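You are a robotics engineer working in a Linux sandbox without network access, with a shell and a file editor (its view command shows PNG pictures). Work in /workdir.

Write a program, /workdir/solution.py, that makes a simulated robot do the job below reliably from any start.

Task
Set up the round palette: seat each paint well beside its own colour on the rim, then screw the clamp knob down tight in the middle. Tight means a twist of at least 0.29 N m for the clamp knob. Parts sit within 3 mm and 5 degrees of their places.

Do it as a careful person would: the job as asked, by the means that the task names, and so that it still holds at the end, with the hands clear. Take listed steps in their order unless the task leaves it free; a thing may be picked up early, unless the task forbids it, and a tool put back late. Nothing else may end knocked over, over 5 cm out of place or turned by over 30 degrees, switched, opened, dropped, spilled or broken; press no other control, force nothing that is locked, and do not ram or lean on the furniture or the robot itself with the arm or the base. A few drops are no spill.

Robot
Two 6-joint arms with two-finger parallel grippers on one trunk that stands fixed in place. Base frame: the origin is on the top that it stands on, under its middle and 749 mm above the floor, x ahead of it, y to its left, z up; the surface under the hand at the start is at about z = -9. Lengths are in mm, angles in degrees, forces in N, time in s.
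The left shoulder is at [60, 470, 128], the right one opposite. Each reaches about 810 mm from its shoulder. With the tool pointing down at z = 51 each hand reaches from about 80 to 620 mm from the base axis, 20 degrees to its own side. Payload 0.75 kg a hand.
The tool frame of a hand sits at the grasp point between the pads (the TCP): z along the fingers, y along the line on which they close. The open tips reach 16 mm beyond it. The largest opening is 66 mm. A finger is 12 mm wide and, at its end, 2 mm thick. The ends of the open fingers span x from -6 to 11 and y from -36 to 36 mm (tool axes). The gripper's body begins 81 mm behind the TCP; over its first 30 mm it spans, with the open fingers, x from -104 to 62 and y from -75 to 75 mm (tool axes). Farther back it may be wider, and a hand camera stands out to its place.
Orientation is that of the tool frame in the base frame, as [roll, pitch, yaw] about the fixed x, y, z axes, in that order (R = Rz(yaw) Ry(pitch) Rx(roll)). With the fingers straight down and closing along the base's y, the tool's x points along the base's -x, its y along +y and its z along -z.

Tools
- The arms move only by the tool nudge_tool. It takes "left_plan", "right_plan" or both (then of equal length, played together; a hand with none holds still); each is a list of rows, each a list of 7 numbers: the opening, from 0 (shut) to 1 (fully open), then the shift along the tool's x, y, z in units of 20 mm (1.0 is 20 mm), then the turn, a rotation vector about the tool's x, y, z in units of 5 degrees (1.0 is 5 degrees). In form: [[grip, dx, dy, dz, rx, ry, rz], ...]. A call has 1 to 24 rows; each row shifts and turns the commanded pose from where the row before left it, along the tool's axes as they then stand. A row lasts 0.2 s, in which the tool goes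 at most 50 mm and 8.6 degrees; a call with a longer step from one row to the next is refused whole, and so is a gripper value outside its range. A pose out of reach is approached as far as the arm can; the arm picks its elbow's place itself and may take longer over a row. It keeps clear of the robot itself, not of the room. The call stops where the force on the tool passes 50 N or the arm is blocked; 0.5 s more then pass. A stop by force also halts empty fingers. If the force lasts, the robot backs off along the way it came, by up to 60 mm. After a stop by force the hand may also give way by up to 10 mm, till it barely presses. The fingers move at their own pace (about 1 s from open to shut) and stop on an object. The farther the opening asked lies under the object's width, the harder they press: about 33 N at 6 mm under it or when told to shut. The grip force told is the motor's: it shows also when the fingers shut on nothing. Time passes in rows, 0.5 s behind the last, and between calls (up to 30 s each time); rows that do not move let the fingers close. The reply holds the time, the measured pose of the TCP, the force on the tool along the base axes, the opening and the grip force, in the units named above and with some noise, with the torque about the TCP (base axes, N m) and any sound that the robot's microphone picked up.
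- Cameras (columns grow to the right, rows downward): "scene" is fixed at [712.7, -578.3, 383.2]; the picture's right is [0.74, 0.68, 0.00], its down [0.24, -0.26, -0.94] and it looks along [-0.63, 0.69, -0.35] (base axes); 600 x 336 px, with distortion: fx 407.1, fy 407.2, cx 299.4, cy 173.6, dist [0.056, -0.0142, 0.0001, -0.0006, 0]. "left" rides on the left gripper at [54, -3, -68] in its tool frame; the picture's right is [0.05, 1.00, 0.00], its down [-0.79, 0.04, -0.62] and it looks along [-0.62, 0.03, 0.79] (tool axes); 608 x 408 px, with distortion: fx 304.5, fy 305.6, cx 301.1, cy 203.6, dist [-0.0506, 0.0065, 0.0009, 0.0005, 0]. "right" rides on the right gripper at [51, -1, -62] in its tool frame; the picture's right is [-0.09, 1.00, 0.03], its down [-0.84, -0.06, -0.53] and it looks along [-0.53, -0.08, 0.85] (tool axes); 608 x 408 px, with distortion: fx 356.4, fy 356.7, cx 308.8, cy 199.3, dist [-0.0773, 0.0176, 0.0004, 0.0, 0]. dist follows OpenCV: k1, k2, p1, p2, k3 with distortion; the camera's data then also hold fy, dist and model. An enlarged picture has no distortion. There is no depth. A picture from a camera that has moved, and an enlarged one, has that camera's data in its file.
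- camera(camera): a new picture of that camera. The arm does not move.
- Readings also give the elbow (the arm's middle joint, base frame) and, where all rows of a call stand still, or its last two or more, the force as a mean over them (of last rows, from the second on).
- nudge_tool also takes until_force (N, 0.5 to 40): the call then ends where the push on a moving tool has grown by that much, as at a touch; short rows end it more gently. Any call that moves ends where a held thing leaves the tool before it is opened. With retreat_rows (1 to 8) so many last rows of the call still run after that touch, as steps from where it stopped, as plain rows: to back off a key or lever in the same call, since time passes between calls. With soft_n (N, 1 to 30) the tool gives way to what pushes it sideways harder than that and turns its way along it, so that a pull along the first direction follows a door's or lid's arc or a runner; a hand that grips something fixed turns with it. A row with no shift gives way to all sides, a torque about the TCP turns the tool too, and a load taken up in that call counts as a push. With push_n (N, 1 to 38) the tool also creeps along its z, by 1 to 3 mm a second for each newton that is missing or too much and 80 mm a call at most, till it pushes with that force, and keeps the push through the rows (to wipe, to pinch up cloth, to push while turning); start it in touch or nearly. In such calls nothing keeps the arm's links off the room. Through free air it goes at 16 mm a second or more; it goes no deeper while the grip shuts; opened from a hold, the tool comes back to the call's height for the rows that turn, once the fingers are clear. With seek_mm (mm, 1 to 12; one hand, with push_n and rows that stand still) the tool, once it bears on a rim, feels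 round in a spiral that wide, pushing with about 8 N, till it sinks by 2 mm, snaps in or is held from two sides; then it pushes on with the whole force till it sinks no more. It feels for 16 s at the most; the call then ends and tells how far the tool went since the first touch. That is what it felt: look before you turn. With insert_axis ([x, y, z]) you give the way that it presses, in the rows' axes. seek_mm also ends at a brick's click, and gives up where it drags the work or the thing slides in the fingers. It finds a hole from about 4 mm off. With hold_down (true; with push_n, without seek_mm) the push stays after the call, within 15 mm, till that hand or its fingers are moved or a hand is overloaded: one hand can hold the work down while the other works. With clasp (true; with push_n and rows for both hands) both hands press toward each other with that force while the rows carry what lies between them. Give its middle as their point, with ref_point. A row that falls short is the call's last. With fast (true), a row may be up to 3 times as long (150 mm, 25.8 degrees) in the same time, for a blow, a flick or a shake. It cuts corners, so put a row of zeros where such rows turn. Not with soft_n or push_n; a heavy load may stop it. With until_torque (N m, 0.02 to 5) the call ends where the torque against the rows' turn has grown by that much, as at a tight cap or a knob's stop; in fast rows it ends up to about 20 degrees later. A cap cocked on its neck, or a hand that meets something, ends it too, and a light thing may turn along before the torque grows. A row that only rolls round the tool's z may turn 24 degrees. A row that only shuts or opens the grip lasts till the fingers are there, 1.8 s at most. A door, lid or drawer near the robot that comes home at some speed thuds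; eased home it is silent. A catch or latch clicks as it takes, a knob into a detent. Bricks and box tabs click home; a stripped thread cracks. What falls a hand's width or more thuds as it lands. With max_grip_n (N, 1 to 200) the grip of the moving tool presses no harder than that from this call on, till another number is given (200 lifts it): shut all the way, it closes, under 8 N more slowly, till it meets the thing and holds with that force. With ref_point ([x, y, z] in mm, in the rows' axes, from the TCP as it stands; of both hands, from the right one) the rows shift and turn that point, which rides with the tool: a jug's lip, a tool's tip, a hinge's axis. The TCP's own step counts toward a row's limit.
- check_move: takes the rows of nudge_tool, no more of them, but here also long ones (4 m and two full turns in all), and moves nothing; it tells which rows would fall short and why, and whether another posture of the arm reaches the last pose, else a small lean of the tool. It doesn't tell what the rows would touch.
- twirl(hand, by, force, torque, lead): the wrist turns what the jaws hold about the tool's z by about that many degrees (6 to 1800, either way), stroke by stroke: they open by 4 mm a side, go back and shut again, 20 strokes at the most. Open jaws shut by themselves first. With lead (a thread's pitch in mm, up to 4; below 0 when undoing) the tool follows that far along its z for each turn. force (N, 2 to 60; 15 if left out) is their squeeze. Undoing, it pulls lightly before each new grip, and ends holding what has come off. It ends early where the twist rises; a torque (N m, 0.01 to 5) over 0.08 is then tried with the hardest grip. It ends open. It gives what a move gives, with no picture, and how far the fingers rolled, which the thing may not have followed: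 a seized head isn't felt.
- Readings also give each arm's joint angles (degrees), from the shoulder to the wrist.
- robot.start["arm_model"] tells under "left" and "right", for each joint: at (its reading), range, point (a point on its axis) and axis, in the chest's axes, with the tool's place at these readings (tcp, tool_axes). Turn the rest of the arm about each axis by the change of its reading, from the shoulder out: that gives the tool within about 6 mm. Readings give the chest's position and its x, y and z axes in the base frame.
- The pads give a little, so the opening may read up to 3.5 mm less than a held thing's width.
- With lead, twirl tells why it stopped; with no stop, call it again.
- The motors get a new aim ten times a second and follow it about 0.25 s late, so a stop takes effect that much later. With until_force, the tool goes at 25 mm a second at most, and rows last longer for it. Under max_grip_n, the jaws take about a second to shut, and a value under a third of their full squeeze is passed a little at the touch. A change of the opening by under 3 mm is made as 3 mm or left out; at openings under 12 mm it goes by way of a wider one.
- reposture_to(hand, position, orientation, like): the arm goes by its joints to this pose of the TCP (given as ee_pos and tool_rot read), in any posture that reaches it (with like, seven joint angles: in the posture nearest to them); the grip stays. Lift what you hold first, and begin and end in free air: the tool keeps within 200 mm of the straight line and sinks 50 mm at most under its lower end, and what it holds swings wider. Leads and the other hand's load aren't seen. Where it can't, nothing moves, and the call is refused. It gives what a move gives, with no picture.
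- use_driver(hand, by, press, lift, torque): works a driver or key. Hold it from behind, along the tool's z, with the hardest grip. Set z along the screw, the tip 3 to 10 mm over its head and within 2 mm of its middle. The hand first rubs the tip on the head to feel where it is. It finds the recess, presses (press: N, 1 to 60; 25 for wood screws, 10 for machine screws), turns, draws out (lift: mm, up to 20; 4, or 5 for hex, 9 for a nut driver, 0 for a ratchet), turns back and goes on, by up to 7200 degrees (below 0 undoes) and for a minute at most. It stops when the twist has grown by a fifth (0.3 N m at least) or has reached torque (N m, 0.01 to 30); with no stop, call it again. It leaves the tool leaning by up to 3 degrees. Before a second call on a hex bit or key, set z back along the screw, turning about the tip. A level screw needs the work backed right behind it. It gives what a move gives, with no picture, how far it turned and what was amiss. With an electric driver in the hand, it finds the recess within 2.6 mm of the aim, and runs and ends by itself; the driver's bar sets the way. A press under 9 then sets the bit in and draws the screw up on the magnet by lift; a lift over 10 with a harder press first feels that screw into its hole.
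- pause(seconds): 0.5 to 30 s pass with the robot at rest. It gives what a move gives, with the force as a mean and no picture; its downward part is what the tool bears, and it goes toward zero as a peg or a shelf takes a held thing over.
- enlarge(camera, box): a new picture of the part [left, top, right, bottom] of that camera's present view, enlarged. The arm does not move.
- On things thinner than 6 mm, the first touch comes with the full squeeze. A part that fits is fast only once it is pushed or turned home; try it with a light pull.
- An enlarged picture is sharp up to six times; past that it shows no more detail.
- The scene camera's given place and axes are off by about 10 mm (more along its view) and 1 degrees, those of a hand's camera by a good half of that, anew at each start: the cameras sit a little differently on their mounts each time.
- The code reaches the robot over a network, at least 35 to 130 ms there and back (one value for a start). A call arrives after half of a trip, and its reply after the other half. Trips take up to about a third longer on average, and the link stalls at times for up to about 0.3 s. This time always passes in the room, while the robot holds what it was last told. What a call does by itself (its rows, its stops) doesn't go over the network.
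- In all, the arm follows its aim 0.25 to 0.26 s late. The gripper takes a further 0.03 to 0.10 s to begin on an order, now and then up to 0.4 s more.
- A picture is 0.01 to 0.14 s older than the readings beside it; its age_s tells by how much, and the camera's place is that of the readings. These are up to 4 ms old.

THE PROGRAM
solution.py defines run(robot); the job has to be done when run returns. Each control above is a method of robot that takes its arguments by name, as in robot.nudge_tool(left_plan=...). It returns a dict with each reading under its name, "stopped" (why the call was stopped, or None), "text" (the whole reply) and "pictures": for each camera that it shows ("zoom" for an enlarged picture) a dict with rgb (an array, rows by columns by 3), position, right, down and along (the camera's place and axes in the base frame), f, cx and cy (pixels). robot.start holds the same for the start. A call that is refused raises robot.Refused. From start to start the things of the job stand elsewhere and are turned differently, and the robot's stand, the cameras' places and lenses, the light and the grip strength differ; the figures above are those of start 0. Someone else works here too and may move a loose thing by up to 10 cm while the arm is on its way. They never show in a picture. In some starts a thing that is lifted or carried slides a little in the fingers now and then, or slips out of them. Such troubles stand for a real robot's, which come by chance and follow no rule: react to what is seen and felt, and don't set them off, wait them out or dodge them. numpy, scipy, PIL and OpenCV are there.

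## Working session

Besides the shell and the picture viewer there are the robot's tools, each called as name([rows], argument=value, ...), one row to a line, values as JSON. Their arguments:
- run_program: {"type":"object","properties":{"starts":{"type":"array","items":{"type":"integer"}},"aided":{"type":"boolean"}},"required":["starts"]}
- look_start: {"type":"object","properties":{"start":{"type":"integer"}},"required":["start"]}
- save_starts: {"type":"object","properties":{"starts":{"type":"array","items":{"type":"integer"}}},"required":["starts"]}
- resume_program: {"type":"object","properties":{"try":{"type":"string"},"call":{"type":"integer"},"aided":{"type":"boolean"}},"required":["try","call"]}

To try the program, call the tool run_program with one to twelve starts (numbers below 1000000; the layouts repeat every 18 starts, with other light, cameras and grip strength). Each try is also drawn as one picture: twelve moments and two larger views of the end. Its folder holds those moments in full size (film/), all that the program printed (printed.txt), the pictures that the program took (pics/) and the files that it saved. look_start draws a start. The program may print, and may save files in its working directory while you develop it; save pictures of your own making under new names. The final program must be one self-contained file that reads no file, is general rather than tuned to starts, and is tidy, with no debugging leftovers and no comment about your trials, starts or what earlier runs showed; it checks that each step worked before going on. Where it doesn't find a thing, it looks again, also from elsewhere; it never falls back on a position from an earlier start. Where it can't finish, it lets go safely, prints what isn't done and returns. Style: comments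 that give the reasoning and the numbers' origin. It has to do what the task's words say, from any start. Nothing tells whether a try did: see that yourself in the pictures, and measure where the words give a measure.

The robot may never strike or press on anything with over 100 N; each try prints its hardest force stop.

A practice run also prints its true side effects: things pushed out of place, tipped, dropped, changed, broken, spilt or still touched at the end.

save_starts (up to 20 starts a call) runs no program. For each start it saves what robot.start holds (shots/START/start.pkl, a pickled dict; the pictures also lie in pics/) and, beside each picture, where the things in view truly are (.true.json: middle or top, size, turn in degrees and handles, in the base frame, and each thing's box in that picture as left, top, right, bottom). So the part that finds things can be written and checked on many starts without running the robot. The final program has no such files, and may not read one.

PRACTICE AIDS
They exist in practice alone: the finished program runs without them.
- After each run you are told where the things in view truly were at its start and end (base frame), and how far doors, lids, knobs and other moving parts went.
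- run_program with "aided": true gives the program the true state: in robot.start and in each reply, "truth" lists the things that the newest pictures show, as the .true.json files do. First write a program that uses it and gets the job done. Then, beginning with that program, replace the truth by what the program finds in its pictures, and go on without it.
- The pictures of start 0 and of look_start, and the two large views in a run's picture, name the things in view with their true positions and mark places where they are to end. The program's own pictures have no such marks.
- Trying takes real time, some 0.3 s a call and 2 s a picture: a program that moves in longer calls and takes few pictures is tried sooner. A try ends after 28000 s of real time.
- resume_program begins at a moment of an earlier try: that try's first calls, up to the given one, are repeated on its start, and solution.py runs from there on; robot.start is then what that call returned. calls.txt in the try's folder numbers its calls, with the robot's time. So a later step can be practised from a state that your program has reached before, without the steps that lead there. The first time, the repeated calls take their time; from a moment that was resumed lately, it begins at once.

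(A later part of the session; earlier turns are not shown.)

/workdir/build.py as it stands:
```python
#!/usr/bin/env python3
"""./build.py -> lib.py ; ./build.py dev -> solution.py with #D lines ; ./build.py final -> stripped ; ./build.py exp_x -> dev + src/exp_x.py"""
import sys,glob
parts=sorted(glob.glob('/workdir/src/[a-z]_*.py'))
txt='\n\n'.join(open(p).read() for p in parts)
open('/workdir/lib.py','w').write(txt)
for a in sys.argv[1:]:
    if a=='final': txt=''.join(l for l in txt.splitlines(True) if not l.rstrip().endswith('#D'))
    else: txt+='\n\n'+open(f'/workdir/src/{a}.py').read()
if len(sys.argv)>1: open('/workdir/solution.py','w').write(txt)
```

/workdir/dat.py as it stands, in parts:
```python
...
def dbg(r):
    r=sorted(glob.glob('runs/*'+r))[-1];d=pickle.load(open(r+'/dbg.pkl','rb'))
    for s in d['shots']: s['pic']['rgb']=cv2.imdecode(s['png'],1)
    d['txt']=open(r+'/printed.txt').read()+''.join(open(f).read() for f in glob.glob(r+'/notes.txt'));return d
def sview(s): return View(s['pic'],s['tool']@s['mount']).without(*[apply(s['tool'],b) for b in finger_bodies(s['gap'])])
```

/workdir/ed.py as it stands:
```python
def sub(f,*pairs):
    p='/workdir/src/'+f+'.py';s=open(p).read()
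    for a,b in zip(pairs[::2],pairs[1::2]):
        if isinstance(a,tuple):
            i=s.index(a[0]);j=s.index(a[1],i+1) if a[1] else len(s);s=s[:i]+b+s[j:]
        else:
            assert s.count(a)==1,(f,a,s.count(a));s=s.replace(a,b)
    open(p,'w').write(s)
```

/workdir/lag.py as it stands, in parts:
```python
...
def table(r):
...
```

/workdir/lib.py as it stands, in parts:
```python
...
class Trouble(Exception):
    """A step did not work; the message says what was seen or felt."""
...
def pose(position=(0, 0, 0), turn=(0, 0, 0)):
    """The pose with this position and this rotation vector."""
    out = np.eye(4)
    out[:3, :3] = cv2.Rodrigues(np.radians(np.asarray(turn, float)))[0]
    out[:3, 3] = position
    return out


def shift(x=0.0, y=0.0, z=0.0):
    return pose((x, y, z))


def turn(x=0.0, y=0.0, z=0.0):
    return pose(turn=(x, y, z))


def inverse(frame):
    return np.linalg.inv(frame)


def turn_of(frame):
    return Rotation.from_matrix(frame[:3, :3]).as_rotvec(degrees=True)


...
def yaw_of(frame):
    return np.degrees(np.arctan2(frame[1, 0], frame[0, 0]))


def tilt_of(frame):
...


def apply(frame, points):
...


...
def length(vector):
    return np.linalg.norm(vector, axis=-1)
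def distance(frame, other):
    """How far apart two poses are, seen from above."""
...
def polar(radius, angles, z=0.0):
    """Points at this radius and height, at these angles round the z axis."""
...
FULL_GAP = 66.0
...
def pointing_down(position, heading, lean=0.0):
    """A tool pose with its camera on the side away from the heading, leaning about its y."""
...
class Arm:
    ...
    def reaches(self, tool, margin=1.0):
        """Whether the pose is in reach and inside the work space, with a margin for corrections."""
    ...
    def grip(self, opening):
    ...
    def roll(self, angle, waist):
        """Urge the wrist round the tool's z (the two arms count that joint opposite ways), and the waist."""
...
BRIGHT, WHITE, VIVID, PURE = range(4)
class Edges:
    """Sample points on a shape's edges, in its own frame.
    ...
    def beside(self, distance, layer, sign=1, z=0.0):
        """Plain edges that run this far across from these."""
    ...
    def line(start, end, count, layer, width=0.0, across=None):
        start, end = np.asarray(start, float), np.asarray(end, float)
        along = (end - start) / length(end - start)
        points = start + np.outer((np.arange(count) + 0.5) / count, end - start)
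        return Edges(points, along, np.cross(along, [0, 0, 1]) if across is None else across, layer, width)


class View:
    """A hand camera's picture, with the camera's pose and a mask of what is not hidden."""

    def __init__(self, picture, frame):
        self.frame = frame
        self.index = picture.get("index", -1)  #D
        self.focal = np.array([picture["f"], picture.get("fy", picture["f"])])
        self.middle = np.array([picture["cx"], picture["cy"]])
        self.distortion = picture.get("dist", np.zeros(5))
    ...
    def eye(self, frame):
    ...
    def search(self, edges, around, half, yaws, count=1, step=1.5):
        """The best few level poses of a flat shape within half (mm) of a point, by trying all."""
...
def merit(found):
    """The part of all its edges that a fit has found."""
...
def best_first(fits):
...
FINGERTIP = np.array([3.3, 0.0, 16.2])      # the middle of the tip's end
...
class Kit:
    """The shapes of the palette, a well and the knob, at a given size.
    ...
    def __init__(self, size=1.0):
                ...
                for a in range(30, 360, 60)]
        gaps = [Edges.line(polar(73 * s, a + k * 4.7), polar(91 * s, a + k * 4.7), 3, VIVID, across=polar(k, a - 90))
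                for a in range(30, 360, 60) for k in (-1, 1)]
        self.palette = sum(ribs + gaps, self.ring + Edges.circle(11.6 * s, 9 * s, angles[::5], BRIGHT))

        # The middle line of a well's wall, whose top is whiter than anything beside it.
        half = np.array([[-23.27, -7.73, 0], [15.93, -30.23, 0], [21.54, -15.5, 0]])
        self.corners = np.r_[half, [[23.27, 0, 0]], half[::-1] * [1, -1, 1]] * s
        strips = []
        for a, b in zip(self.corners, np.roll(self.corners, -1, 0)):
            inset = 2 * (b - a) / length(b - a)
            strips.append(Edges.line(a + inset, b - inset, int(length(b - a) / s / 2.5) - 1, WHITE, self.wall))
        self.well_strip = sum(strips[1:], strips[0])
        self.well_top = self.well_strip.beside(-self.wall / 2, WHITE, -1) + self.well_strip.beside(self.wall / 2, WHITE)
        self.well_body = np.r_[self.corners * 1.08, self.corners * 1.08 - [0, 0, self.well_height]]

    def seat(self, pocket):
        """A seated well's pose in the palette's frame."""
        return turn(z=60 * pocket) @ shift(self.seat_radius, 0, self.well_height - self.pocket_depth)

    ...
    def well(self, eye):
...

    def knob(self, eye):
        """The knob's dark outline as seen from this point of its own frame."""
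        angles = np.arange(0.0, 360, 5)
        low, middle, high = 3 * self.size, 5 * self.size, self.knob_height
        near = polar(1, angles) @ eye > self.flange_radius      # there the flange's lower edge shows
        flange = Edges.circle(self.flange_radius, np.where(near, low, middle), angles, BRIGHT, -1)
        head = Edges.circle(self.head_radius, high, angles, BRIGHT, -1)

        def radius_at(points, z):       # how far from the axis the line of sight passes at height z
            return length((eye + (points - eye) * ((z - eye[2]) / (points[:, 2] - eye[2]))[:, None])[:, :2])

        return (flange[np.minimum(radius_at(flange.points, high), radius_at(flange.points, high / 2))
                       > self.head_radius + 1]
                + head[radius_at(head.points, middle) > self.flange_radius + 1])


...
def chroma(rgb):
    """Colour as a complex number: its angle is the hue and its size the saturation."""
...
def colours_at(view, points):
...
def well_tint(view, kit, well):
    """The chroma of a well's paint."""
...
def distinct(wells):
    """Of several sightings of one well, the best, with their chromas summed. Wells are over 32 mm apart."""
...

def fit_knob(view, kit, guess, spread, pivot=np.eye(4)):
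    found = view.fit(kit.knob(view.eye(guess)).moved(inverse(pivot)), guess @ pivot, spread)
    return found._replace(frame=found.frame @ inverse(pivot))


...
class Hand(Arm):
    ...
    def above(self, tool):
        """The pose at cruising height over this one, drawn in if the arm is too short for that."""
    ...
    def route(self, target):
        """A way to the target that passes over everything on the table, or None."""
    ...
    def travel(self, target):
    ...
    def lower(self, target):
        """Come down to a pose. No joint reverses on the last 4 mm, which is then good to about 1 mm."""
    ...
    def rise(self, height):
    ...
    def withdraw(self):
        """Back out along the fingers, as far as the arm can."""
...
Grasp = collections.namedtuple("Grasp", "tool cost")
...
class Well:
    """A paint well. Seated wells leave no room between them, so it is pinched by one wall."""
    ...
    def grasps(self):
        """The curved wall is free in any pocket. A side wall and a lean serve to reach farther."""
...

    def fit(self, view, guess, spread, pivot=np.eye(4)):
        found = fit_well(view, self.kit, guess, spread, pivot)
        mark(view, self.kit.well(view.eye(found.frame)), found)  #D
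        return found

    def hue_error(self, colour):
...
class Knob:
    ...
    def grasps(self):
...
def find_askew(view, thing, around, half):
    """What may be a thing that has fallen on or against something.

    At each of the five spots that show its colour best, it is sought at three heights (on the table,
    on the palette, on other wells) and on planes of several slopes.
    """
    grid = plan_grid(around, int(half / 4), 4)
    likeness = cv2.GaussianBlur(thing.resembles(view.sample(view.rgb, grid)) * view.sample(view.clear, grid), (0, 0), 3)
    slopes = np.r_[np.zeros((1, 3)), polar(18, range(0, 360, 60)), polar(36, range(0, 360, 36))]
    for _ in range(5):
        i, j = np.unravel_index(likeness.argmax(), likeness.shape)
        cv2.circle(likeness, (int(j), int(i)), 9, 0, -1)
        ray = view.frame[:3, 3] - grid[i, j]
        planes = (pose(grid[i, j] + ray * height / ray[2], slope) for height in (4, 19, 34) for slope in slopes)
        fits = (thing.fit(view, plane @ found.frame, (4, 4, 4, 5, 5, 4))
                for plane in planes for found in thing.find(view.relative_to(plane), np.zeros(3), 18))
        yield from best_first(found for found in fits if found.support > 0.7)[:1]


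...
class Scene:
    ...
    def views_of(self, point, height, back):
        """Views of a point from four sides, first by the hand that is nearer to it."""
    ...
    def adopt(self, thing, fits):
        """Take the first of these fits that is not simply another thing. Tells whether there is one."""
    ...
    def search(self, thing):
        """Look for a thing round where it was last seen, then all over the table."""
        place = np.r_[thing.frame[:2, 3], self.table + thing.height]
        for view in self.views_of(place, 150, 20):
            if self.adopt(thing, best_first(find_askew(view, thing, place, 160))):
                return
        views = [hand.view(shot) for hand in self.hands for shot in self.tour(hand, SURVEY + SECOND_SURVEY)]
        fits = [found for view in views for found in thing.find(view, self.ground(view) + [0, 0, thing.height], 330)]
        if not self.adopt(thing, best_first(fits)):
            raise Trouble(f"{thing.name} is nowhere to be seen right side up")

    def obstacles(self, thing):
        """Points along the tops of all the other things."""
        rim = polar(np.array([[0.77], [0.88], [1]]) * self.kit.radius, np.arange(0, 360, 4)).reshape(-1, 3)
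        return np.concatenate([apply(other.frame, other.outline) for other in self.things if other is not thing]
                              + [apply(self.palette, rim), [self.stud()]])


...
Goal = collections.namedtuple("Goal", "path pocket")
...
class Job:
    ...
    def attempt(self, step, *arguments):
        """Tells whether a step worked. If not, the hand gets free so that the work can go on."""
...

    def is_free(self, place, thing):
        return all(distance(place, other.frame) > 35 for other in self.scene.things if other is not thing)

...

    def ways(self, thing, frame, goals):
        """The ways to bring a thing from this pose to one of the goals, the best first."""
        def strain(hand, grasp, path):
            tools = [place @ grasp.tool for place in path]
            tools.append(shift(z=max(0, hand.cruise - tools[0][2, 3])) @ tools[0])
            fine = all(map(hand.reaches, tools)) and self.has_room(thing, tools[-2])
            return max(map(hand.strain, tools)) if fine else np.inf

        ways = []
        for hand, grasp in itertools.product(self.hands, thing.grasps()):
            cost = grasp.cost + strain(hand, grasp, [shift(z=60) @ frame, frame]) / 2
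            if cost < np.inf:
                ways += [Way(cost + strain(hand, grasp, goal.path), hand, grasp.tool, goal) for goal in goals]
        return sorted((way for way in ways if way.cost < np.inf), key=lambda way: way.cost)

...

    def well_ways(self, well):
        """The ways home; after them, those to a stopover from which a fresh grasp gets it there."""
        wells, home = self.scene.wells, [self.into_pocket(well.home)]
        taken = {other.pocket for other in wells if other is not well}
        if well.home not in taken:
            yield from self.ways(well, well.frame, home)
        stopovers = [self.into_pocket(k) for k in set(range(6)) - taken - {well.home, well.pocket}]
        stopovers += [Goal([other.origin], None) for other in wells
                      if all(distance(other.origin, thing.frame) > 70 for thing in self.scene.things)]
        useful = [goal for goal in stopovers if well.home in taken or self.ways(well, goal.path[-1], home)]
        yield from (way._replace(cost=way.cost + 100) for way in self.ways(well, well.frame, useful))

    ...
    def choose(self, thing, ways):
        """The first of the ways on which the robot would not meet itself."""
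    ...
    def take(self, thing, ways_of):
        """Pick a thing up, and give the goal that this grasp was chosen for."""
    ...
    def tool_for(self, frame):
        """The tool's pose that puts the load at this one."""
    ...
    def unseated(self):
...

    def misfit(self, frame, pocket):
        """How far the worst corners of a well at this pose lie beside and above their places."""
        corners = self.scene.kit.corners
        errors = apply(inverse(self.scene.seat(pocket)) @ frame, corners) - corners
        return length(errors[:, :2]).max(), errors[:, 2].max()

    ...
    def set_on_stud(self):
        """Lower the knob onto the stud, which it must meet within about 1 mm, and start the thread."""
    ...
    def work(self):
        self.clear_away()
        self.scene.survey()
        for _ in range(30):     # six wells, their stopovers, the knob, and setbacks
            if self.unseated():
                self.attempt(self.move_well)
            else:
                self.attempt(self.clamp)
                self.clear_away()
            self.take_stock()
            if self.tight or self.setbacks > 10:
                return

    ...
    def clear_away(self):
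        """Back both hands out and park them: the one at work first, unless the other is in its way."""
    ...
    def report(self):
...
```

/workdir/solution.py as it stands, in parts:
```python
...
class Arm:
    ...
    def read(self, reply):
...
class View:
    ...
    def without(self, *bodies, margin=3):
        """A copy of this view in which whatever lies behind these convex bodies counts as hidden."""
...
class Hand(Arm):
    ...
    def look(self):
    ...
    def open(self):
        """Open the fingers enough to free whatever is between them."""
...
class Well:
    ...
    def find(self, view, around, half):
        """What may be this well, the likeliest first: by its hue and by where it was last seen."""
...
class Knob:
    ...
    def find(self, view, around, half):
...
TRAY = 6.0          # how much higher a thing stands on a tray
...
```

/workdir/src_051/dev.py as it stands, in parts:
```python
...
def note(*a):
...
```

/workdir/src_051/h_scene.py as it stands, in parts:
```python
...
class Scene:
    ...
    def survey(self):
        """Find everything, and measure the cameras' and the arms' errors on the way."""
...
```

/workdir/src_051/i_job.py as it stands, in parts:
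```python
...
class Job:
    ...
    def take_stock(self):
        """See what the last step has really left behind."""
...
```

View /tmp/m.png

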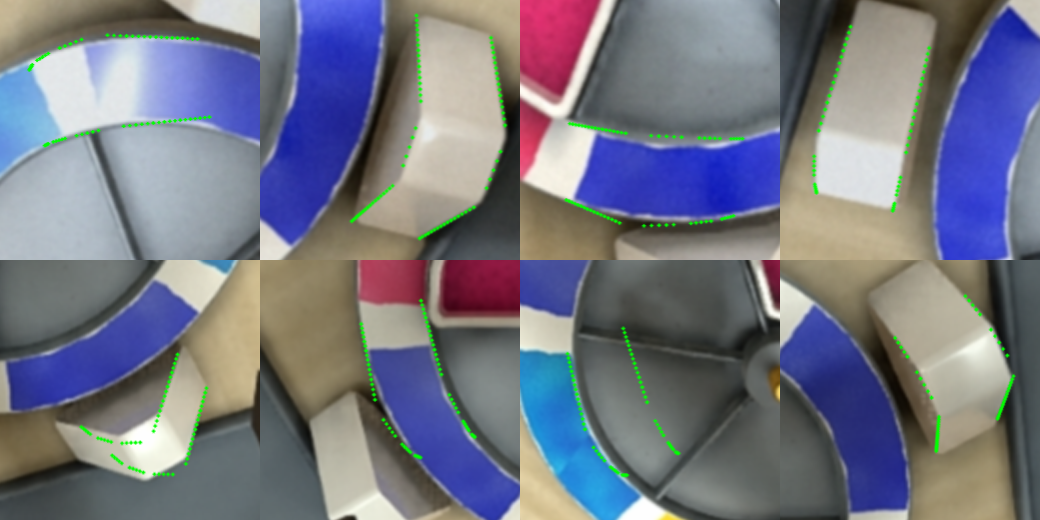

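```bash
cd /workdir && python3 - <<'E'
from ed import sub
sub('c_view', '''        return Edges(points, along, np.cross(along, [0, 0, 1]) if across is None else across, layer, width)
''', '''        return Edges(points, along, np.cross(along, [0, 0, 1]) if across is None else across, layer, width)

    @staticmethod
    def polygon(corners, spacing, layer, width=0.0):
        """Lines that join the corners anticlockwise, but stop 2 mm short of them."""
        lines = []
        for a, b in zip(corners, np.roll(corners, -1, 0)):
            inset = 2 * (b - a) / length(b - a)
            lines.append(Edges.line(a + inset, b - inset, int(length(b - a) / spacing) - 1, layer, width))
        return sum(lines[1:], lines[0])
''')
sub('d_shapes', ('        strips = []\n', '        self.well_top = '), '''        self.well_strip = Edges.polygon(self.corners, 2.5 * s, WHITE, self.wall)
''', '''self.corners * 1.08 - [0, 0, self.well_height]]
''', '''self.corners * 1.08 - [0, 0, self.well_height]]
        # Seen from above, a well on its side is a white block.
        block = np.sign(polar(1, range(45, 360, 90))) * [25 * s, self.well_height / 2, 0]
        self.well_block = Edges.polygon(block, 2.5 * s, WHITE)
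''', '''    def knob(self, eye):''', '''    def toppled_well(self, eye, up):
        """Both edges of those walls that face the eye and are lit from above."""
        brim = self.well_strip.beside(self.wall / 2, WHITE)
        brim = brim[(brim.across @ up > 0.3) & (np.sum((eye - brim.points) * brim.across, 1) > 0)]
        return (Edges(brim.points, brim.along, [0, 0, 1], WHITE)
                + Edges(brim.points - [0, 0, self.well_height], brim.along, [0, 0, -1], WHITE))

    def knob(self, eye):''')
sub('e_find', '''def fit_knob(''', '''def find_toppled(view, kit, around, half):
    """What may be a well on its side, within half (mm) of a point on the table. Either face may be the open one."""
    for block in view.search(kit.well_block, around + [0, 0, 38], half, np.arange(0, 180, 8), 5):
        for spin in (30, 150, 270):     # it rests on one of the straight walls, or on the curved one
            guess = block @ shift(0, -kit.well_height / 2, -16) @ turn(x=90) @ turn(z=spin)
            edges = kit.toppled_well(view.eye(guess), guess[2, :3])
            found = view.fit(edges, guess, (8, 8, 8, 3, 3, 3), (10, 6, 4, 2.5, 1.5))
            walls = apply(found.frame, edges.points * [1, 1, 0] - [0, 0, kit.well_height / 2])
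            if (len(walls) > 30 and merit(found) > 0.8 and abs(tilt_of(found.frame) - 90) < 14
                    and np.median(np.abs(chroma(colours_at(view, walls)))) < 0.3):
                yield found


def fit_knob(''')
sub('g_things', "polar(18, range(0, 360, 60)), polar(36, range(0, 360, 36))]", "polar(18, range(0, 360, 60)), polar(36, range(0, 360, 36)),\n                   polar(54, range(0, 360, 30))]",
'''    def fit(self, view, guess, spread, pivot=np.eye(4)):
        found = fit_well''', '''    def toppled_grasps(self):
        """On its side it is taken from above, between its base and its brim, by its top third."""
        middle = apply(self.frame, [0, 0, -self.height / 2]) + [0, 0, 14]
        for heading in yaw_of(self.frame @ turn(y=-90)) + np.array([90, -90]):
            yield Grasp(inverse(self.frame) @ pointing_down(middle, heading) @ pose(-FINGERTIP), 0)

    def tipped(self, spot, yaw):
        """Its pose on edge at a spot, tipped from its side towards its base. It balances at about 30 degrees."""
        frame = turn(z=yaw) @ pose(turn=42 * np.cross(self.frame[:3, 2], [0, 0, 1])) @ pose(turn=turn_of(self.frame))
        return pose(spot[:3, 3] - [0, 0, self.height + apply(frame, self.body)[:, 2].min()]) @ frame

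    def fit(self, view, guess, spread, pivot=np.eye(4)):
        found = fit_well''')
sub('h_scene', ('        place = np.r_[thing.frame[:2, 3], self.table + thing.height]', '        views = [hand.view(shot)'), '''        place, views = np.r_[thing.frame[:2, 3], self.table + thing.height], []
        for view in self.views_of(place, 150, 20):
            if self.adopt(thing, best_first(find_askew(view, thing, place, 160))):
                return
            views.append(view)
        if thing in self.wells and self.see_toppled(thing, views):
            return
''', 'is nowhere to be seen right side up', 'is nowhere to be seen, or upside down', '''    def obstacles(self''', '''    def see_toppled(self, well, views):
        """Whether the views show this well on its side. Its paint, seen aslant, then tells the open face."""
        around = np.r_[well.frame[:2, 3], self.table]
        fits = [(found, 0) for view in views for found in find_toppled(view, self.kit, around, 160)]
        for found, _ in distinct(fits)[:3]:
            note("  toppled", found.frame[:3, 3], found.frame[:3, 2] * 10, found.support, found.shown)  #D
            faces = found, found._replace(frame=found.frame @ shift(z=-well.height) @ turn(x=180))
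            for view in self.views_of(found.frame[:3, 3], 90, 90):
                tints = [(face, well_tint(view, self.kit, face.frame)) for face in faces if view.eye(face.frame)[2] > 60]
                note("  faces", *[(face is found, round(abs(c), 2), round(well.hue_error(c))) for face, c in tints])  #D
                if self.adopt(well, [face for face, colour in tints if abs(colour) > 0.3 and well.hue_error(colour) < 25]):
                    return True
        return False

    def obstacles(self''')
sub('i_job', '''    def ways(self, thing, frame, goals):''', '''    def ways(self, thing, frame, goals, grasps=None):''',
 'itertools.product(self.hands, thing.grasps())', 'itertools.product(self.hands, grasps or thing.grasps())',
 '''        stopovers += [Goal([other.origin], None) for other in wells
                      if all(distance(other.origin, thing.frame) > 70 for thing in self.scene.things)]
''', '''        stopovers += [Goal([spot], None) for spot in self.vacated(well) if distance(spot, well.frame) > 70]
''', '''    def well_ways(self, well):''', '''    def vacated(self, well):
        """The poses at which wells once stood, and near which nothing but this one is now."""
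        return [other.origin for other in self.scene.wells if self.is_free(other.origin, well, 70)]

    def well_ways(self, well):''', '''    def is_free(self, place, thing):
        return all(distance(place, other.frame) > 35 for''', '''    def is_free(self, place, thing, margin=35):
        return all(distance(place, other.frame) > margin for''', '''    def misfit(self''', '''    def right_well(self, well):
        """Carry a well that is on its side to a free spot, tip it and let it settle on its base."""
        self.lost = well
        goals = [Goal([well.tipped(spot, yaw)], None)
                 for spot in self.vacated(well) or [well.origin] for yaw in range(0, 360, 45)]
        _, hand, grasp, goal = self.choose(well, self.ways(well, well.frame, goals, well.toppled_grasps()))
        hand.opening = well.height + 26
        hand.travel(shift(z=30) @ well.frame @ grasp)
        hand.lower(well.frame @ grasp)
        hand.grip(0)
        note("  RIGHT", hand.gap, hand.force)  #D
        if abs(hand.gap - well.height) > 5:
            raise Trouble(f"the fingers shut to {hand.gap} mm, not on {well.name}")
        self.load, self.held, self.source = well, inverse(grasp), well.frame
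        hand.rise(70)       # it hangs lower than the usual cruising height allows for
        hand.travel(self.tool_for(shift(z=70) @ goal.path[0]))
        hand.lower(self.tool_for(goal.path[0]))
        well.frame, self.load = goal.path[0], None
        hand.grip(FULL_GAP)
        hand.withdraw()

    def misfit(self''', '''            if self.unseated():
                self.attempt(self.move_well)
''', '''            toppled = [well for well in self.scene.wells if tilt_of(well.frame) > 75]
            if toppled:
                self.attempt(self.right_well, toppled[0])
            elif self.unseated():
                self.attempt(self.move_well)
''')
E
cat > src/exp_edge.py <<'E'
def _run(robot):
    job = Job(robot); job.setbacks = -7; done = set()
    rng = np.random.default_rng(int(abs(robot.start['left_ee_pos'][0] * 10 + robot.start['right_ee_pos'][1] * 1000)))
    carry = job.carry
    def drop(place):
        thing = job.load
        if id(thing) in done: return carry(place)
        done.add(id(thing)); sc = job.scene
        d = thing.frame[:3, 3] - sc.palette[:3, 3]
        for _ in range(50):
            off = rng.uniform(2, 20)
            f = pose(sc.palette[:3, 3] + polar(sc.kit.radius + off, np.degrees(np.arctan2(d[1], d[0])) + rng.uniform(-40, 40), 38 + thing.height), (0, 0, rng.uniform(0, 360)))
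            if job.hand.reaches(job.tool_for(f)) and job.hand.route(job.tool_for(f)): break
        job.hand.travel(job.tool_for(f)); job.hand.grip(job.hand.gap + 16); p = robot.pause(seconds=1.5)
        note('DROP', thing.name, off, [(x['centre'], x['tilt']) for x in p.get('truth', []) if thing.name.split()[1] in x['name']])
        raise Trouble('x')
    job.carry = drop
    def clamp():
        if id(job.scene.knob) not in done: job.set_on_stud()
        job.take(job.scene.knob, job.knob_ways); job.setbacks = 99; note('KNOB OK'); raise Trouble('x')
    job.clamp = clamp
    job.attempt(job.work)
    job.clear_away()
    job.report()
_print = print
def print(*a, **k):
    if k or not str(a[0]).endswith(': x'): _print(*a, **k)
E
./build.py; cat > /tmp/t3.py <<'E'
import sys,time,re;sys.path.insert(0,'/workdir')
from dat import *
import lib;lib.mark=lib.note=lambda *a:0
d=dbg('050_start39');txt=d['txt']
m=re.search(r'calibrated \d+ \[(.*?)\] ([\d.]+)',txt);kit=Kit(float(m[2])/190);table=float(m[1].split()[2])-kit.rim_height
F=[(f,0) for i in range(35,43) for f in find_toppled(sview(d['shots'][i]),kit,np.array([190,110,table]),160)]
print(len(F),[(f.frame[:3,3],f.frame[:3,2],f.support) for f,_ in distinct(F)])
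f=distinct(F)[0][0].frame
for i in range(35,63):
    v=sview(d['shots'][i])
    for k,g in enumerate((f,f@shift(z=-kit.well_height)@turn(x=180))):
        if v.eye(g)[2]>60:
            c=well_tint(v,kit,g)
            if c: print(i,k,v.eye(g)[2].round(),round(abs(c),2),np.angle(c,deg=True).round(),end='; ')
w=Well(kit,f,1j);t=w.tipped(pose((200,200,20)),0);print();print(tilt_of(t),[(tilt_of(t@g.tool),(t@g.tool)[:3,3]) for g in w.toppled_grasps()])
E
python3 /tmp/t3.py; ./build.py dev exp_edge
```

```text
12 [(array([182.58, 121.87,  11.68]), array([ 0.14, -0.99, -0.06]), np.float64(0.9814814814814815))]
37 0 81.0 0.21 60.0; 39 0 102.0 0.27 50.0; 40 0 83.0 0.23 50.0; 43 1 272.0 0.55 -119.0; 44 1 246.0 0.75 -123.0; 45 1 230.0 0.31 -125.0; 48 1 220.0 0.25 -107.0; 49 1 121.0 0.28 -126.0; 54 0 490.0 0.04 -46.0; 57 0 270.0 0.42 62.0; 
51.47147568493556 [(np.float64(138.07382512333535), array([199.14, 229.42,  42.73])), (np.float64(138.0738251233353), array([192.61, 228.49,  42.73]))]
```

```bash
cd /workdir && python3 - <<'E'
from ed import sub
sub('g_things', '''        middle = apply(self.frame, [0, 0, -self.height / 2]) + [0, 0, 14]
''', '''        tips = apply(self.frame, [0, 0, -self.height / 2])
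        tips[2] = apply(self.frame, self.body)[:, 2].max() - 17
''', 'pointing_down(middle, heading)', 'pointing_down(tips, heading)')
sub('h_scene', ('    def see_toppled', '    def obstacles'), '''    def see_toppled(self, well, views):
        """Whether the views show this well on its side. Its paint, seen aslant, then tells the open face."""
        def paint(face):
            tints = (well_tint(view, self.kit, face.frame) for view in aslant if view.eye(face.frame)[2] > 60)
            return max((abs(colour) for colour in tints if well.hue_error(colour) < 25), default=0)

        around = np.r_[well.frame[:2, 3], self.table]
        fits = [(found, 0) for view in views for found in find_toppled(view, self.kit, around, 160)]
        for found, _ in distinct(fits)[:3]:
            aslant = list(self.views_of(found.frame[:3, 3], 90, 100))
            faces = [found, found._replace(frame=found.frame @ shift(z=-well.height) @ turn(x=180))]
            note("  toppled", found.frame[:3, 3], found.frame[:3, 2] * 10, found.support, *map(paint, faces))  #D
            face = max(faces, key=paint)
            if paint(face) > 0.45 and self.adopt(well, [face]):     # the table's light tints even the white base
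                return True
        return False

''')
E
./build.py dev exp_edge; python3 -c "import solution"
```

```text
(no output)
```

run_program(starts=[39,41,36,44], aided=true)

```text
start 39: the program ran to its end; ended at 722 s after 485 calls; force stops 0; side effects: none; picture: runs/053_start39/film.png
truly, at the start (base frame, mm): round palette middle [198.0, 23.0, 22.0], turned -80.0 degrees; scarlet paint well middle [154.0, -166.0, 15.0], turned -76.0 degrees; gamboge paint well middle [112.0, 245.0, 15.0], turned 98.0 degrees; lemon yellow paint well middle [424.0, -150.0, 9.0], turned -130.0 degrees; phthalo blue paint well middle [273.0, 209.0, 15.0], turned 28.0 degrees; ultramarine paint well middle [169.0, 312.0, 15.0], turned 43.0 degrees; permanent rose paint well middle [272.0, -248.0, 15.0], turned 21.0 degrees; clamp knob middle [198.0, -274.0, 16.0], turned -117.0 degrees; knob tray middle [254.0, -197.0, 4.0], turned -82.0 degrees; well tray middle [173.0, 262.0, 4.0], turned -90.0 degrees
truly, at the end (base frame, mm): round palette middle [198.0, 23.0, 22.0], turned -79.0 degrees; scarlet paint well middle [241.0, 7.0, 25.0], turned -109.0 degrees; gamboge paint well middle [206.0, -22.0, 25.0], turned -170.0 degrees; lemon yellow paint well middle [164.0, -6.0, 25.0], turned 130.0 degrees; phthalo blue paint well middle [156.0, 38.0, 25.0], turned 71.0 degrees; ultramarine paint well middle [189.0, 68.0, 25.0], turned 11.0 degrees; permanent rose paint well middle [232.0, 53.0, 25.0], turned -49.0 degrees; clamp knob middle [204.0, -281.0, 20.0], turned 69.0 degrees; well tray middle [173.0, 262.0, 4.0], turned -90.0 degrees; knob tray middle [254.0, -197.0, 4.0], turned -82.0 degrees; sample pan tin middle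 [267.0, -711.0, 6.0], turned -51.0 degrees
Not done: the clamp knob is not tight

start 41: the program ran to its end; ended at 573 s after 303 calls; force stops 0; side effects: none; picture: runs/053_start41/film.png
truly, at the start (base frame, mm): round palette middle [257.0, -8.0, 15.0], turned -98.0 degrees; scarlet paint well middle [216.0, 219.0, 8.0], turned -160.0 degrees; gamboge paint well middle [307.0, 286.0, 8.0], turned -72.0 degrees; lemon yellow paint well middle [309.0, -288.0, 8.0], turned 120.0 degrees; phthalo blue paint well middle [464.0, 191.0, 2.0], turned 76.0 degrees; ultramarine paint well middle [243.0, -184.0, 8.0], turned -111.0 degrees; permanent rose paint well middle [364.0, -181.0, 8.0], turned 122.0 degrees; clamp knob middle [226.0, -289.0, 8.0], turned 169.0 degrees; knob tray middle [296.0, -238.0, -3.0], turned -94.0 degrees; well tray middle [264.0, 240.0, -3.0], turned -88.0 degrees
truly, at the end (base frame, mm): round palette middle [257.0, -7.0, 15.0], turned -98.0 degrees; scarlet paint well middle [292.0, -34.0, 18.0], turned -128.0 degrees; gamboge paint well middle [251.0, -51.0, 18.0], turned 172.0 degrees; lemon yellow paint well middle [309.0, -288.0, 8.0], turned 120.0 degrees; phthalo blue paint well middle [464.0, 191.0, 2.0], turned 76.0 degrees; ultramarine paint well middle [382.0, -111.0, 2.0], turned 102.0 degrees; permanent rose paint well middle [364.0, -181.0, 8.0], turned 122.0 degrees; clamp knob middle [226.0, -289.0, 8.0], turned 169.0 degrees; knob tray middle [296.0, -238.0, -3.0], turned -94.0 degrees; well tray middle [264.0, 240.0, -3.0], turned -88.0 degrees
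Setback: the ultramarine well is nowhere to be seen, or upside down
Not done: the ultramarine well is not seated; the permanent rose well is not seated; the lemon yellow well is not seated; the phthalo blue well is not seated; the clamp knob is not tight

start 36: the program ran to its end; ended at 2432 s after 1248 calls; force stops 0; side effects: none; picture: runs/053_start36/film.png
truly, at the start (base frame, mm): round palette middle [266.0, 30.0, 15.0], turned -66.0 degrees; scarlet paint well middle [229.0, -157.0, 8.0], turned -90.0 degrees; gamboge paint well middle [318.0, -206.0, 8.0], turned 156.0 degrees; lemon yellow paint well middle [501.0, -93.0, 2.0], turned -92.0 degrees; phthalo blue paint well middle [206.0, 241.0, 8.0], turned 118.0 degrees; ultramarine paint well middle [260.0, 355.0, 8.0], turned 80.0 degrees; permanent rose paint well middle [353.0, 254.0, 8.0], turned 9.0 degrees; clamp knob middle [224.0, -239.0, 9.0], turned 128.0 degrees; knob tray middle [307.0, -181.0, -2.0], turned -78.0 degrees; well tray middle [266.0, 299.0, -2.0], turned -77.0 degrees
truly, at the end (base frame, mm): round palette middle [266.0, 30.0, 15.0], turned -66.0 degrees; scarlet paint well middle [310.0, 25.0, 18.0], turned -96.0 degrees; gamboge paint well middle [284.0, -10.0, 18.0], turned -155.0 degrees; lemon yellow paint well middle [241.0, -6.0, 18.0], turned 145.0 degrees; phthalo blue paint well middle [222.0, 34.0, 18.0], turned 85.0 degrees; ultramarine paint well middle [248.0, 69.0, 18.0], turned 24.0 degrees; permanent rose paint well middle [292.0, 65.0, 18.0], turned -36.0 degrees; clamp knob middle [312.0, -73.0, 12.0], turned -88.0 degrees; well tray middle [266.0, 299.0, -2.0], turned -77.0 degrees; knob tray middle [307.0,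 -182.0, -2.0], turned -78.0 degrees; sample pan tin middle [281.0, -733.0, 26.0], turned 74.0 degrees
Setback: the clamp knob was elsewhere each time that the hand got there
Setback: the clamp knob was elsewhere each time that the hand got there
Setback: the clamp knob was elsewhere each time that the hand got there
Setback: the clamp knob was elsewhere each time that the hand got there
Setback: the clamp knob was elsewhere each time that the hand got there
Setback: the clamp knob was elsewhere each time that the hand got there
Setback: the clamp knob was elsewhere each time that the hand got there
Setback: the clamp knob was elsewhere each time that the hand got there
Setback: the clamp knob was elsewhere each time that the hand got there
Setback: the clamp knob was elsewhere each time that the hand got there
Setback: the clamp knob was elsewhere each time that the hand got there
Not done: the clamp knob is not tight

start 44: the program ran to its end; ended at 561 s after 307 calls; force stops 0; side effects: none; picture: runs/053_start44/film.png
truly, at the start (base frame, mm): round palette middle [226.0, -37.0, 14.0], turned 88.0 degrees; scarlet paint well middle [287.0, -244.0, 7.0], turned 125.0 degrees; gamboge paint well middle [185.0, -317.0, 7.0], turned 167.0 degrees; lemon yellow paint well middle [19.0, 172.0, 1.0], turned -64.0 degrees; phthalo blue paint well middle [256.0, 146.0, 7.0], turned -141.0 degrees; ultramarine paint well middle [130.0, -211.0, 7.0], turned -109.0 degrees; permanent rose paint well middle [174.0, 249.0, 7.0], turned 173.0 degrees; clamp knob middle [250.0, 323.0, 2.0], turned -125.0 degrees; knob tray middle [184.0, 188.0, -3.0], turned 93.0 degrees; well tray middle [204.0, -267.0, -3.0], turned 83.0 degrees
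truly, at the end (base frame, mm): round palette middle [223.0, -41.0, 14.0], turned 88.0 degrees; scarlet paint well middle [287.0, -244.0, 7.0], turned 125.0 degrees; gamboge paint well middle [224.0, 1.0, 17.0], turned -2.0 degrees; lemon yellow paint well middle [19.0, 172.0, 1.0], turned -64.0 degrees; phthalo blue paint well middle [259.0, -63.0, 17.0], turned -121.0 degrees; ultramarine paint well middle [130.0, -211.0, 7.0], turned -109.0 degrees; permanent rose paint well middle [107.0, 51.0, 1.0], turned -77.0 degrees; clamp knob middle [250.0, 323.0, 2.0], turned -125.0 degrees; well tray middle [204.0, -267.0, -3.0], turned 83.0 degrees; knob tray middle [184.0, 188.0, -3.0], turned 93.0 degrees
Setback: the permanent rose well is nowhere to be seen, or upside down
Not done: the ultramarine well is not seated; the scarlet well is not seated; the permanent rose well is not seated; the lemon yellow well is not seated; the clamp knob is not tight
```

```bash
cd /workdir && grep -h "DROP\|toppled\|RIGHT\|KNOB OK" runs/053*/notes.txt | cut -c1-120; sed -n '/DROP the clamp/,$p' runs/053_start36/notes.txt | grep -v "SITS\|palette" | head -14 | cut -c1-130
```

```text
[20] DROP the lemon yellow well 3.04 [([326.0, -57.0, 17.0], 45)]
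[35] DROP the scarlet well 12.52 [([169.0, -64.0, 2.0], 0)]
[40] DROP the ultramarine well 6.37 [([291.0, 153.0, 11.0], 90)]
[56]   toppled [296.4 160.9   7.9] [ 5.1  8.6 -0.0] 1.00 0.91 0
[57]   RIGHT 20.70 [-2.8  3.0  2.1]
[82] DROP the gamboge well 3.15 [([362.0, -49.0, 2.0], 0)]
[96] DROP the permanent rose well 14.51 [([349.0, 121.0, 2.0], 0)]
[119] DROP the phthalo blue well 7.29 [([190.0, 125.0, 2.0], 0)]
[134] DROP the clamp knob 15.91 [([312.0, -73.0, 12.0], 25)]
[20] DROP the ultramarine well 16.34 [([273.0, 126.0, 9.0], 0)]
[34] DROP the permanent rose well 17.22 [([202.0, -126.0, 20.0], 10)]
[39] DROP the scarlet well 7.46 [([239.0, -81.0, 23.0], 47)]
[66] DROP the lemon yellow well 16.34 [([225.0, -122.0, 19.0], 12)]
[80] DROP the phthalo blue well 19.83 [([320.0, 91.0, 9.0], 0)]
[94] DROP the gamboge well 16.99 [([231.0, 143.0, 16.0], 24)]
[108] DROP the clamp knob 11.58 [([120.0, -79.0, 9.0], 0)]
[113] KNOB OK
[20] DROP the gamboge well 4.84 [([369.0, 45.0, 2.0], 0)]
[34] DROP the scarlet well 3.92 [([251.0, 104.0, 14.0], 38)]
[48] DROP the ultramarine well 16.45 [([382.0, -111.0, 2.0], 180)]
[20] DROP the phthalo blue well 18.77 [([298.0, 46.0, 1.0], 0)]
[34] DROP the gamboge well 3.22 [([272.0, -139.0, 1.0], 0)]
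[49] DROP the permanent rose well 9.30 [([107.0, 51.0, 1.0], 180)]
[134] DROP the clamp knob 15.91 [([312.0, -73.0, 12.0], 25)]
[134] TROUBLE x
[134]   away [22.0, -66.0] [22.0, -66.0]
[135]   spot the clamp knob [  -8.0   11.5  -47.1  -18.4   23.2 -137.1] 0.90 1.00 2
[136] == the clamp knob left 0.14 [ 1.0 -1.7 26.0] lean 0.00 pocket None spare 78.66 99.14
[137]   spot the clamp knob [ 0.3  2.7 -0.5 -0.1  0.2 -0.0] 0.89 0.78 1
[139]   spot the clamp knob [  0.9  -0.0   2.5 -10.9 -11.3   0.3] 0.81 1.00 3
[139] == the clamp knob left 0.25 [ 1.0 -1.7 26.0] lean 0.00 pocket None spare 135.14 99.14
[140]   spot the clamp knob [-2.5  1.7 -1.6 -0.0 -0.0  0.1] 0.80 0.64 1
[142]   spot the clamp knob [ 2.4 -1.5  2.0  0.3 -1.0  0.2] 0.84 1.00 3
[142] == the clamp knob left 0.31 [ 1.0 -1.7 26.0] lean 0.00 pocket None spare 135.86 99.14
[143]   spot the clamp knob [-2.3  1.6 -2.6 -0.1  0.0  0.0] 0.85 0.65 1
[145]   spot the clamp knob [ 2.7 -2.2  3.8 -4.7 -2.6 -0.1] 0.82 1.00 3
[145] == the clamp knob right 2.04 [ 1.0 -1.7 26.0] lean 0.00 pocket None spare 47.65 47.03
```

```bash
cd /workdir; ./show.py 053_start36 3 400 135 137 138 139 140 141
```

```text
(no output)
```

View /tmp/m.png

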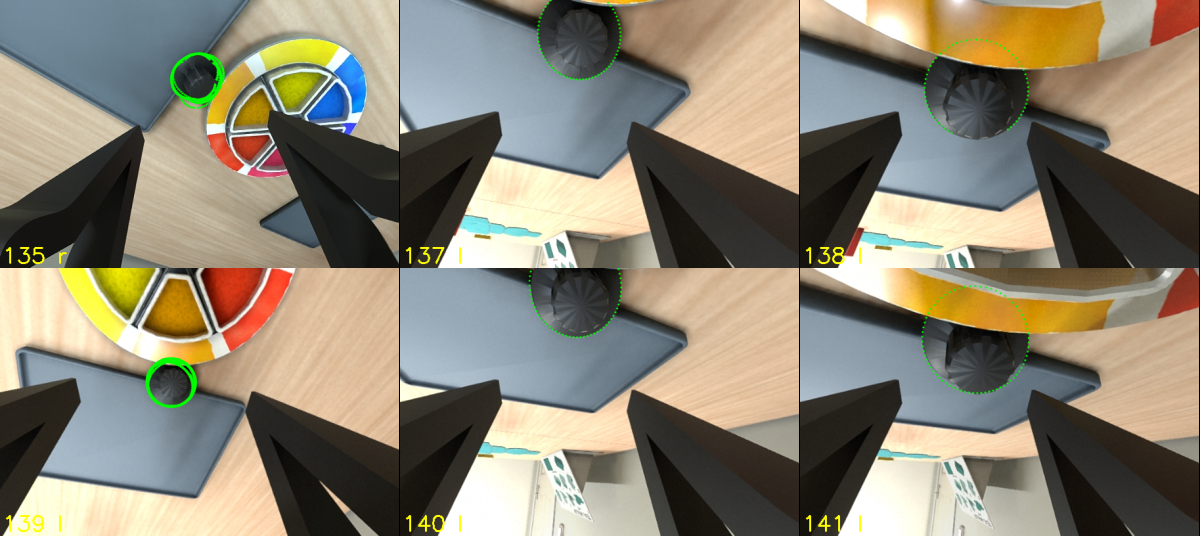

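```bash
cd /workdir && python3 - <<'E'
from ed import sub
sub('h_scene', '''        fits = thing.find(view, np.r_[around[:2]''', '''        if thing.frame[2, 3] < self.palette[2, 3]:      # the rim may hide a part of it
            view = view.without(apply(self.palette, self.kit.ring.points))
        fits = thing.find(view, np.r_[around[:2]''',
 'def spot(self, thing, view, around, half):', 'def spot(self, thing, view):',
 'if it shows in its old place or on the level round a point.', 'if it shows in its old place or level within 14 cm of it.',
 'np.r_[around[:2], self.table + TRAY / 2 + thing.height], half)', 'np.r_[thing.frame[:2, 3], self.table + TRAY / 2 + thing.height], 140)')
sub('i_job', 'self.scene.spot(thing, hand.look(), thing.frame[:3, 3], 140)', 'self.scene.spot(thing, hand.look())',
'''            if cost < np.inf:
''', '''            if cost < np.inf:
                # Rather than do the same again (within 15 mm and some 35 degrees), come from another side.
                cost += 20 * sum(np.all(np.abs(frame @ grasp.tool - tool) < [0.6, 0.6, 0.6, 15]) for tool in self.tried)
''', '''            hand.opening = thing.opening
''', '''            self.tried.append(planned @ grasp)
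            hand.opening = thing.opening
''', '''        self.setbacks = 0
''', '''        self.setbacks = 0
        self.tried = []                 # the tool's poses for all the grasps so far
''')
E
./build.py final; python3 -c "import solution"; wc -l solution.py; awk 'length>120{print FILENAME":"FNR": "length}' solution.py; python3 -m pyflakes solution.py 2>&1 | head; python3 - <<'E'
import re,ast
s=open('/workdir/solution.py').read()
names=set(re.findall(r'def (\w+)',s))|set(re.findall(r'^([A-Z_]+) =',s,re.M))|set(re.findall(r'self\.(\w+)',s))
print([n for n in names if len(re.findall(r'\b'+n+r'\b',s))<2])
E
grep -n "note(\|mark(\|truth\|SEEN\|#D" solution.py
```

```text
1875 solution.py
python3.13: No module named pyflakes
['__add__', '__getitem__']
```

```bash
cd /workdir && cat > src/exp_knobdrop.py <<'E'
def _run(robot):
    job = Job(robot); sc = job.scene
    rng = np.random.default_rng(int(abs(robot.start['left_ee_pos'][0] * 10 + robot.start['right_ee_pos'][1] * 1000)))
    job.clear_away(); sc.survey(); thing = sc.knob
    def drop():
        job.take(thing, job.knob_ways); note('KNOB OK')
        d = thing.origin[:3, 3] - sc.palette[:3, 3]
        for _ in range(50):
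            off = rng.uniform(-70, 30)
            f = pose(sc.palette[:3, 3] + polar(sc.kit.radius + off, np.degrees(np.arctan2(d[1], d[0])) + rng.uniform(-40, 40), 42), (0, 0, rng.uniform(0, 360)))
            if job.hand.reaches(job.tool_for(f)) and job.hand.route(job.tool_for(f)): break
        job.hand.travel(job.tool_for(f)); job.hand.grip(job.hand.gap + 16); p = robot.pause(seconds=1.5)
        note('DROP', thing.name, off, [(x['centre'], x['tilt']) for x in p.get('truth', []) if thing.name.split()[1] in x['name']])
        raise Trouble('x')
    def go():
        for _ in range(7):
            job.attempt(drop); job.take_stock()
    job.attempt(go)
    job.clear_away()
_print = print
def print(*a, **k):
    if k or not str(a[0]).endswith(': x'): _print(*a, **k)
E
./build.py dev exp_knobdrop
```

```text
(no output)
```

run_program(starts=[36,47,48], aided=true)

```text
start 36: the program ran to its end; ended at 738 s after 361 calls; force stops 0; side effects: none; picture: runs/054_start36/film.png
truly, at the start (base frame, mm): round palette middle [266.0, 30.0, 15.0], turned -66.0 degrees; scarlet paint well middle [229.0, -157.0, 8.0], turned -90.0 degrees; gamboge paint well middle [318.0, -206.0, 8.0], turned 156.0 degrees; lemon yellow paint well middle [501.0, -93.0, 2.0], turned -92.0 degrees; phthalo blue paint well middle [206.0, 241.0, 8.0], turned 118.0 degrees; ultramarine paint well middle [260.0, 355.0, 8.0], turned 80.0 degrees; permanent rose paint well middle [353.0, 254.0, 8.0], turned 9.0 degrees; clamp knob middle [224.0, -239.0, 9.0], turned 128.0 degrees; knob tray middle [307.0, -181.0, -2.0], turned -78.0 degrees; well tray middle [266.0, 299.0, -2.0], turned -77.0 degrees
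truly, at the end (base frame, mm): round palette middle [266.0, 30.0, 15.0], turned -66.0 degrees; scarlet paint well middle [229.0, -157.0, 8.0], turned -90.0 degrees; gamboge paint well middle [318.0, -206.0, 8.0], turned 156.0 degrees; lemon yellow paint well middle [501.0, -93.0, 2.0], turned -92.0 degrees; phthalo blue paint well middle [206.0, 241.0, 8.0], turned 118.0 degrees; ultramarine paint well middle [260.0, 355.0, 8.0], turned 80.0 degrees; permanent rose paint well middle [353.0, 254.0, 8.0], turned 9.0 degrees; clamp knob middle [282.0, -13.0, 25.0], turned 60.0 degrees; well tray middle [266.0, 299.0, -2.0], turned -77.0 degrees; knob tray middle [307.0, -181.0, -2.0], turned -78.0 degrees; sample pan tin middle [281.0, -733.0, 26.0], turned 74.0 degrees
Setback: the clamp knob was elsewhere each time that the hand got there
Setback: the clamp knob was elsewhere each time that the hand got there
Setback: the clamp knob was elsewhere each time that the hand got there

start 47: the program ran to its end; ended at 278 s after 192 calls; force stops 0; side effects: none; picture: runs/054_start47/film.png
truly, at the start (base frame, mm): round palette middle [213.0, 54.0, 19.0], turned -85.0 degrees; scarlet paint well middle [253.0, 308.0, 11.0], turned 167.0 degrees; gamboge paint well middle [320.0, 235.0, 11.0], turned -95.0 degrees; lemon yellow paint well middle [294.0, -181.0, 11.0], turned -64.0 degrees; phthalo blue paint well middle [173.0, -152.0, 11.0], turned 59.0 degrees; ultramarine paint well middle [218.0, 227.0, 11.0], turned -22.0 degrees; permanent rose paint well middle [244.0, -249.0, 11.0], turned 59.0 degrees; clamp knob middle [161.0, -244.0, 12.0], turned -62.0 degrees; knob tray middle [235.0, -201.0, 0.0], turned -88.0 degrees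; well tray middle [261.0, 276.0, 0.0], turned -86.0 degrees
truly, at the end (base frame, mm): round palette middle [213.0, 54.0, 19.0], turned -85.0 degrees; scarlet paint well middle [253.0, 308.0, 11.0], turned 167.0 degrees; gamboge paint well middle [320.0, 235.0, 11.0], turned -95.0 degrees; lemon yellow paint well middle [294.0, -181.0, 11.0], turned -64.0 degrees; phthalo blue paint well middle [173.0, -152.0, 11.0], turned 59.0 degrees; ultramarine paint well middle [218.0, 227.0, 11.0], turned -22.0 degrees; permanent rose paint well middle [244.0, -249.0, 11.0], turned 59.0 degrees; clamp knob middle [134.0, -84.0, 6.0], turned -31.0 degrees; well tray middle [261.0, 276.0, 0.0], turned -86.0 degrees; knob tray middle [235.0, -201.0, 0.0], turned -88.0 degrees; sample pan tin middle [143.0, -646.0, 3.0], turned 3.0 degrees
Setback: the fingers shut to 0.0 mm, not on the clamp knob
Setback: the fingers shut to 0.0 mm, not on the clamp knob
Setback: the fingers shut to 0.0 mm, not on the clamp knob
Setback: the fingers shut to 0.0 mm, not on the clamp knob
Setback: the fingers shut to 0.0 mm, not on the clamp knob
Setback: the fingers shut to 0.0 mm, not on the clamp knob

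start 48: the program ran to its end; ended at 789 s after 387 calls; force stops 0; side effects: none; picture: runs/054_start48/film.png
truly, at the start (base frame, mm): round palette middle [215.0, -6.0, 23.0], turned -70.0 degrees; scarlet paint well middle [150.0, 205.0, 15.0], turned 24.0 degrees; gamboge paint well middle [241.0, -210.0, 15.0], turned 26.0 degrees; lemon yellow paint well middle [467.0, -44.0, 9.0], turned 88.0 degrees; phthalo blue paint well middle [426.0, 165.0, 9.0], turned 175.0 degrees; ultramarine paint well middle [234.0, 297.0, 15.0], turned -165.0 degrees; permanent rose paint well middle [332.0, -260.0, 15.0], turned -65.0 degrees; clamp knob middle [269.0, -292.0, 16.0], turned -152.0 degrees; knob tray middle [306.0, -222.0, 4.0], turned -74.0 degrees; well tray middle [190.0, 257.0, 4.0], turned -71.0 degrees
truly, at the end (base frame, mm): round palette middle [215.0, -6.0, 23.0], turned -70.0 degrees; scarlet paint well middle [150.0, 205.0, 15.0], turned 24.0 degrees; gamboge paint well middle [241.0, -210.0, 15.0], turned 26.0 degrees; lemon yellow paint well middle [467.0, -44.0, 9.0], turned 88.0 degrees; phthalo blue paint well middle [426.0, 165.0, 9.0], turned 175.0 degrees; ultramarine paint well middle [234.0, 297.0, 15.0], turned -165.0 degrees; permanent rose paint well middle [332.0, -260.0, 15.0], turned -65.0 degrees; clamp knob middle [236.0, -49.0, 31.0], turned -145.0 degrees; knob tray middle [306.0, -222.0, 4.0], turned -74.0 degrees; well tray middle [190.0, 257.0, 4.0], turned -71.0 degrees; sample pan tin middle [403.0, -693.0, 6.0], turned 23.0 degrees
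Setback: the right arm did not get there: stopped in row 22 (right hand): the held thing left the tool; the commanded pose is now the measured one
Setback: the clamp knob was elsewhere each time that the hand got there
Setback: the clamp knob was elsewhere each time that the hand got there
Setback: the clamp knob was elsewhere each time that the hand got there
Setback: the clamp knob was elsewhere each time that the hand got there
Setback: the clamp knob was elsewhere each time that the hand got there
```

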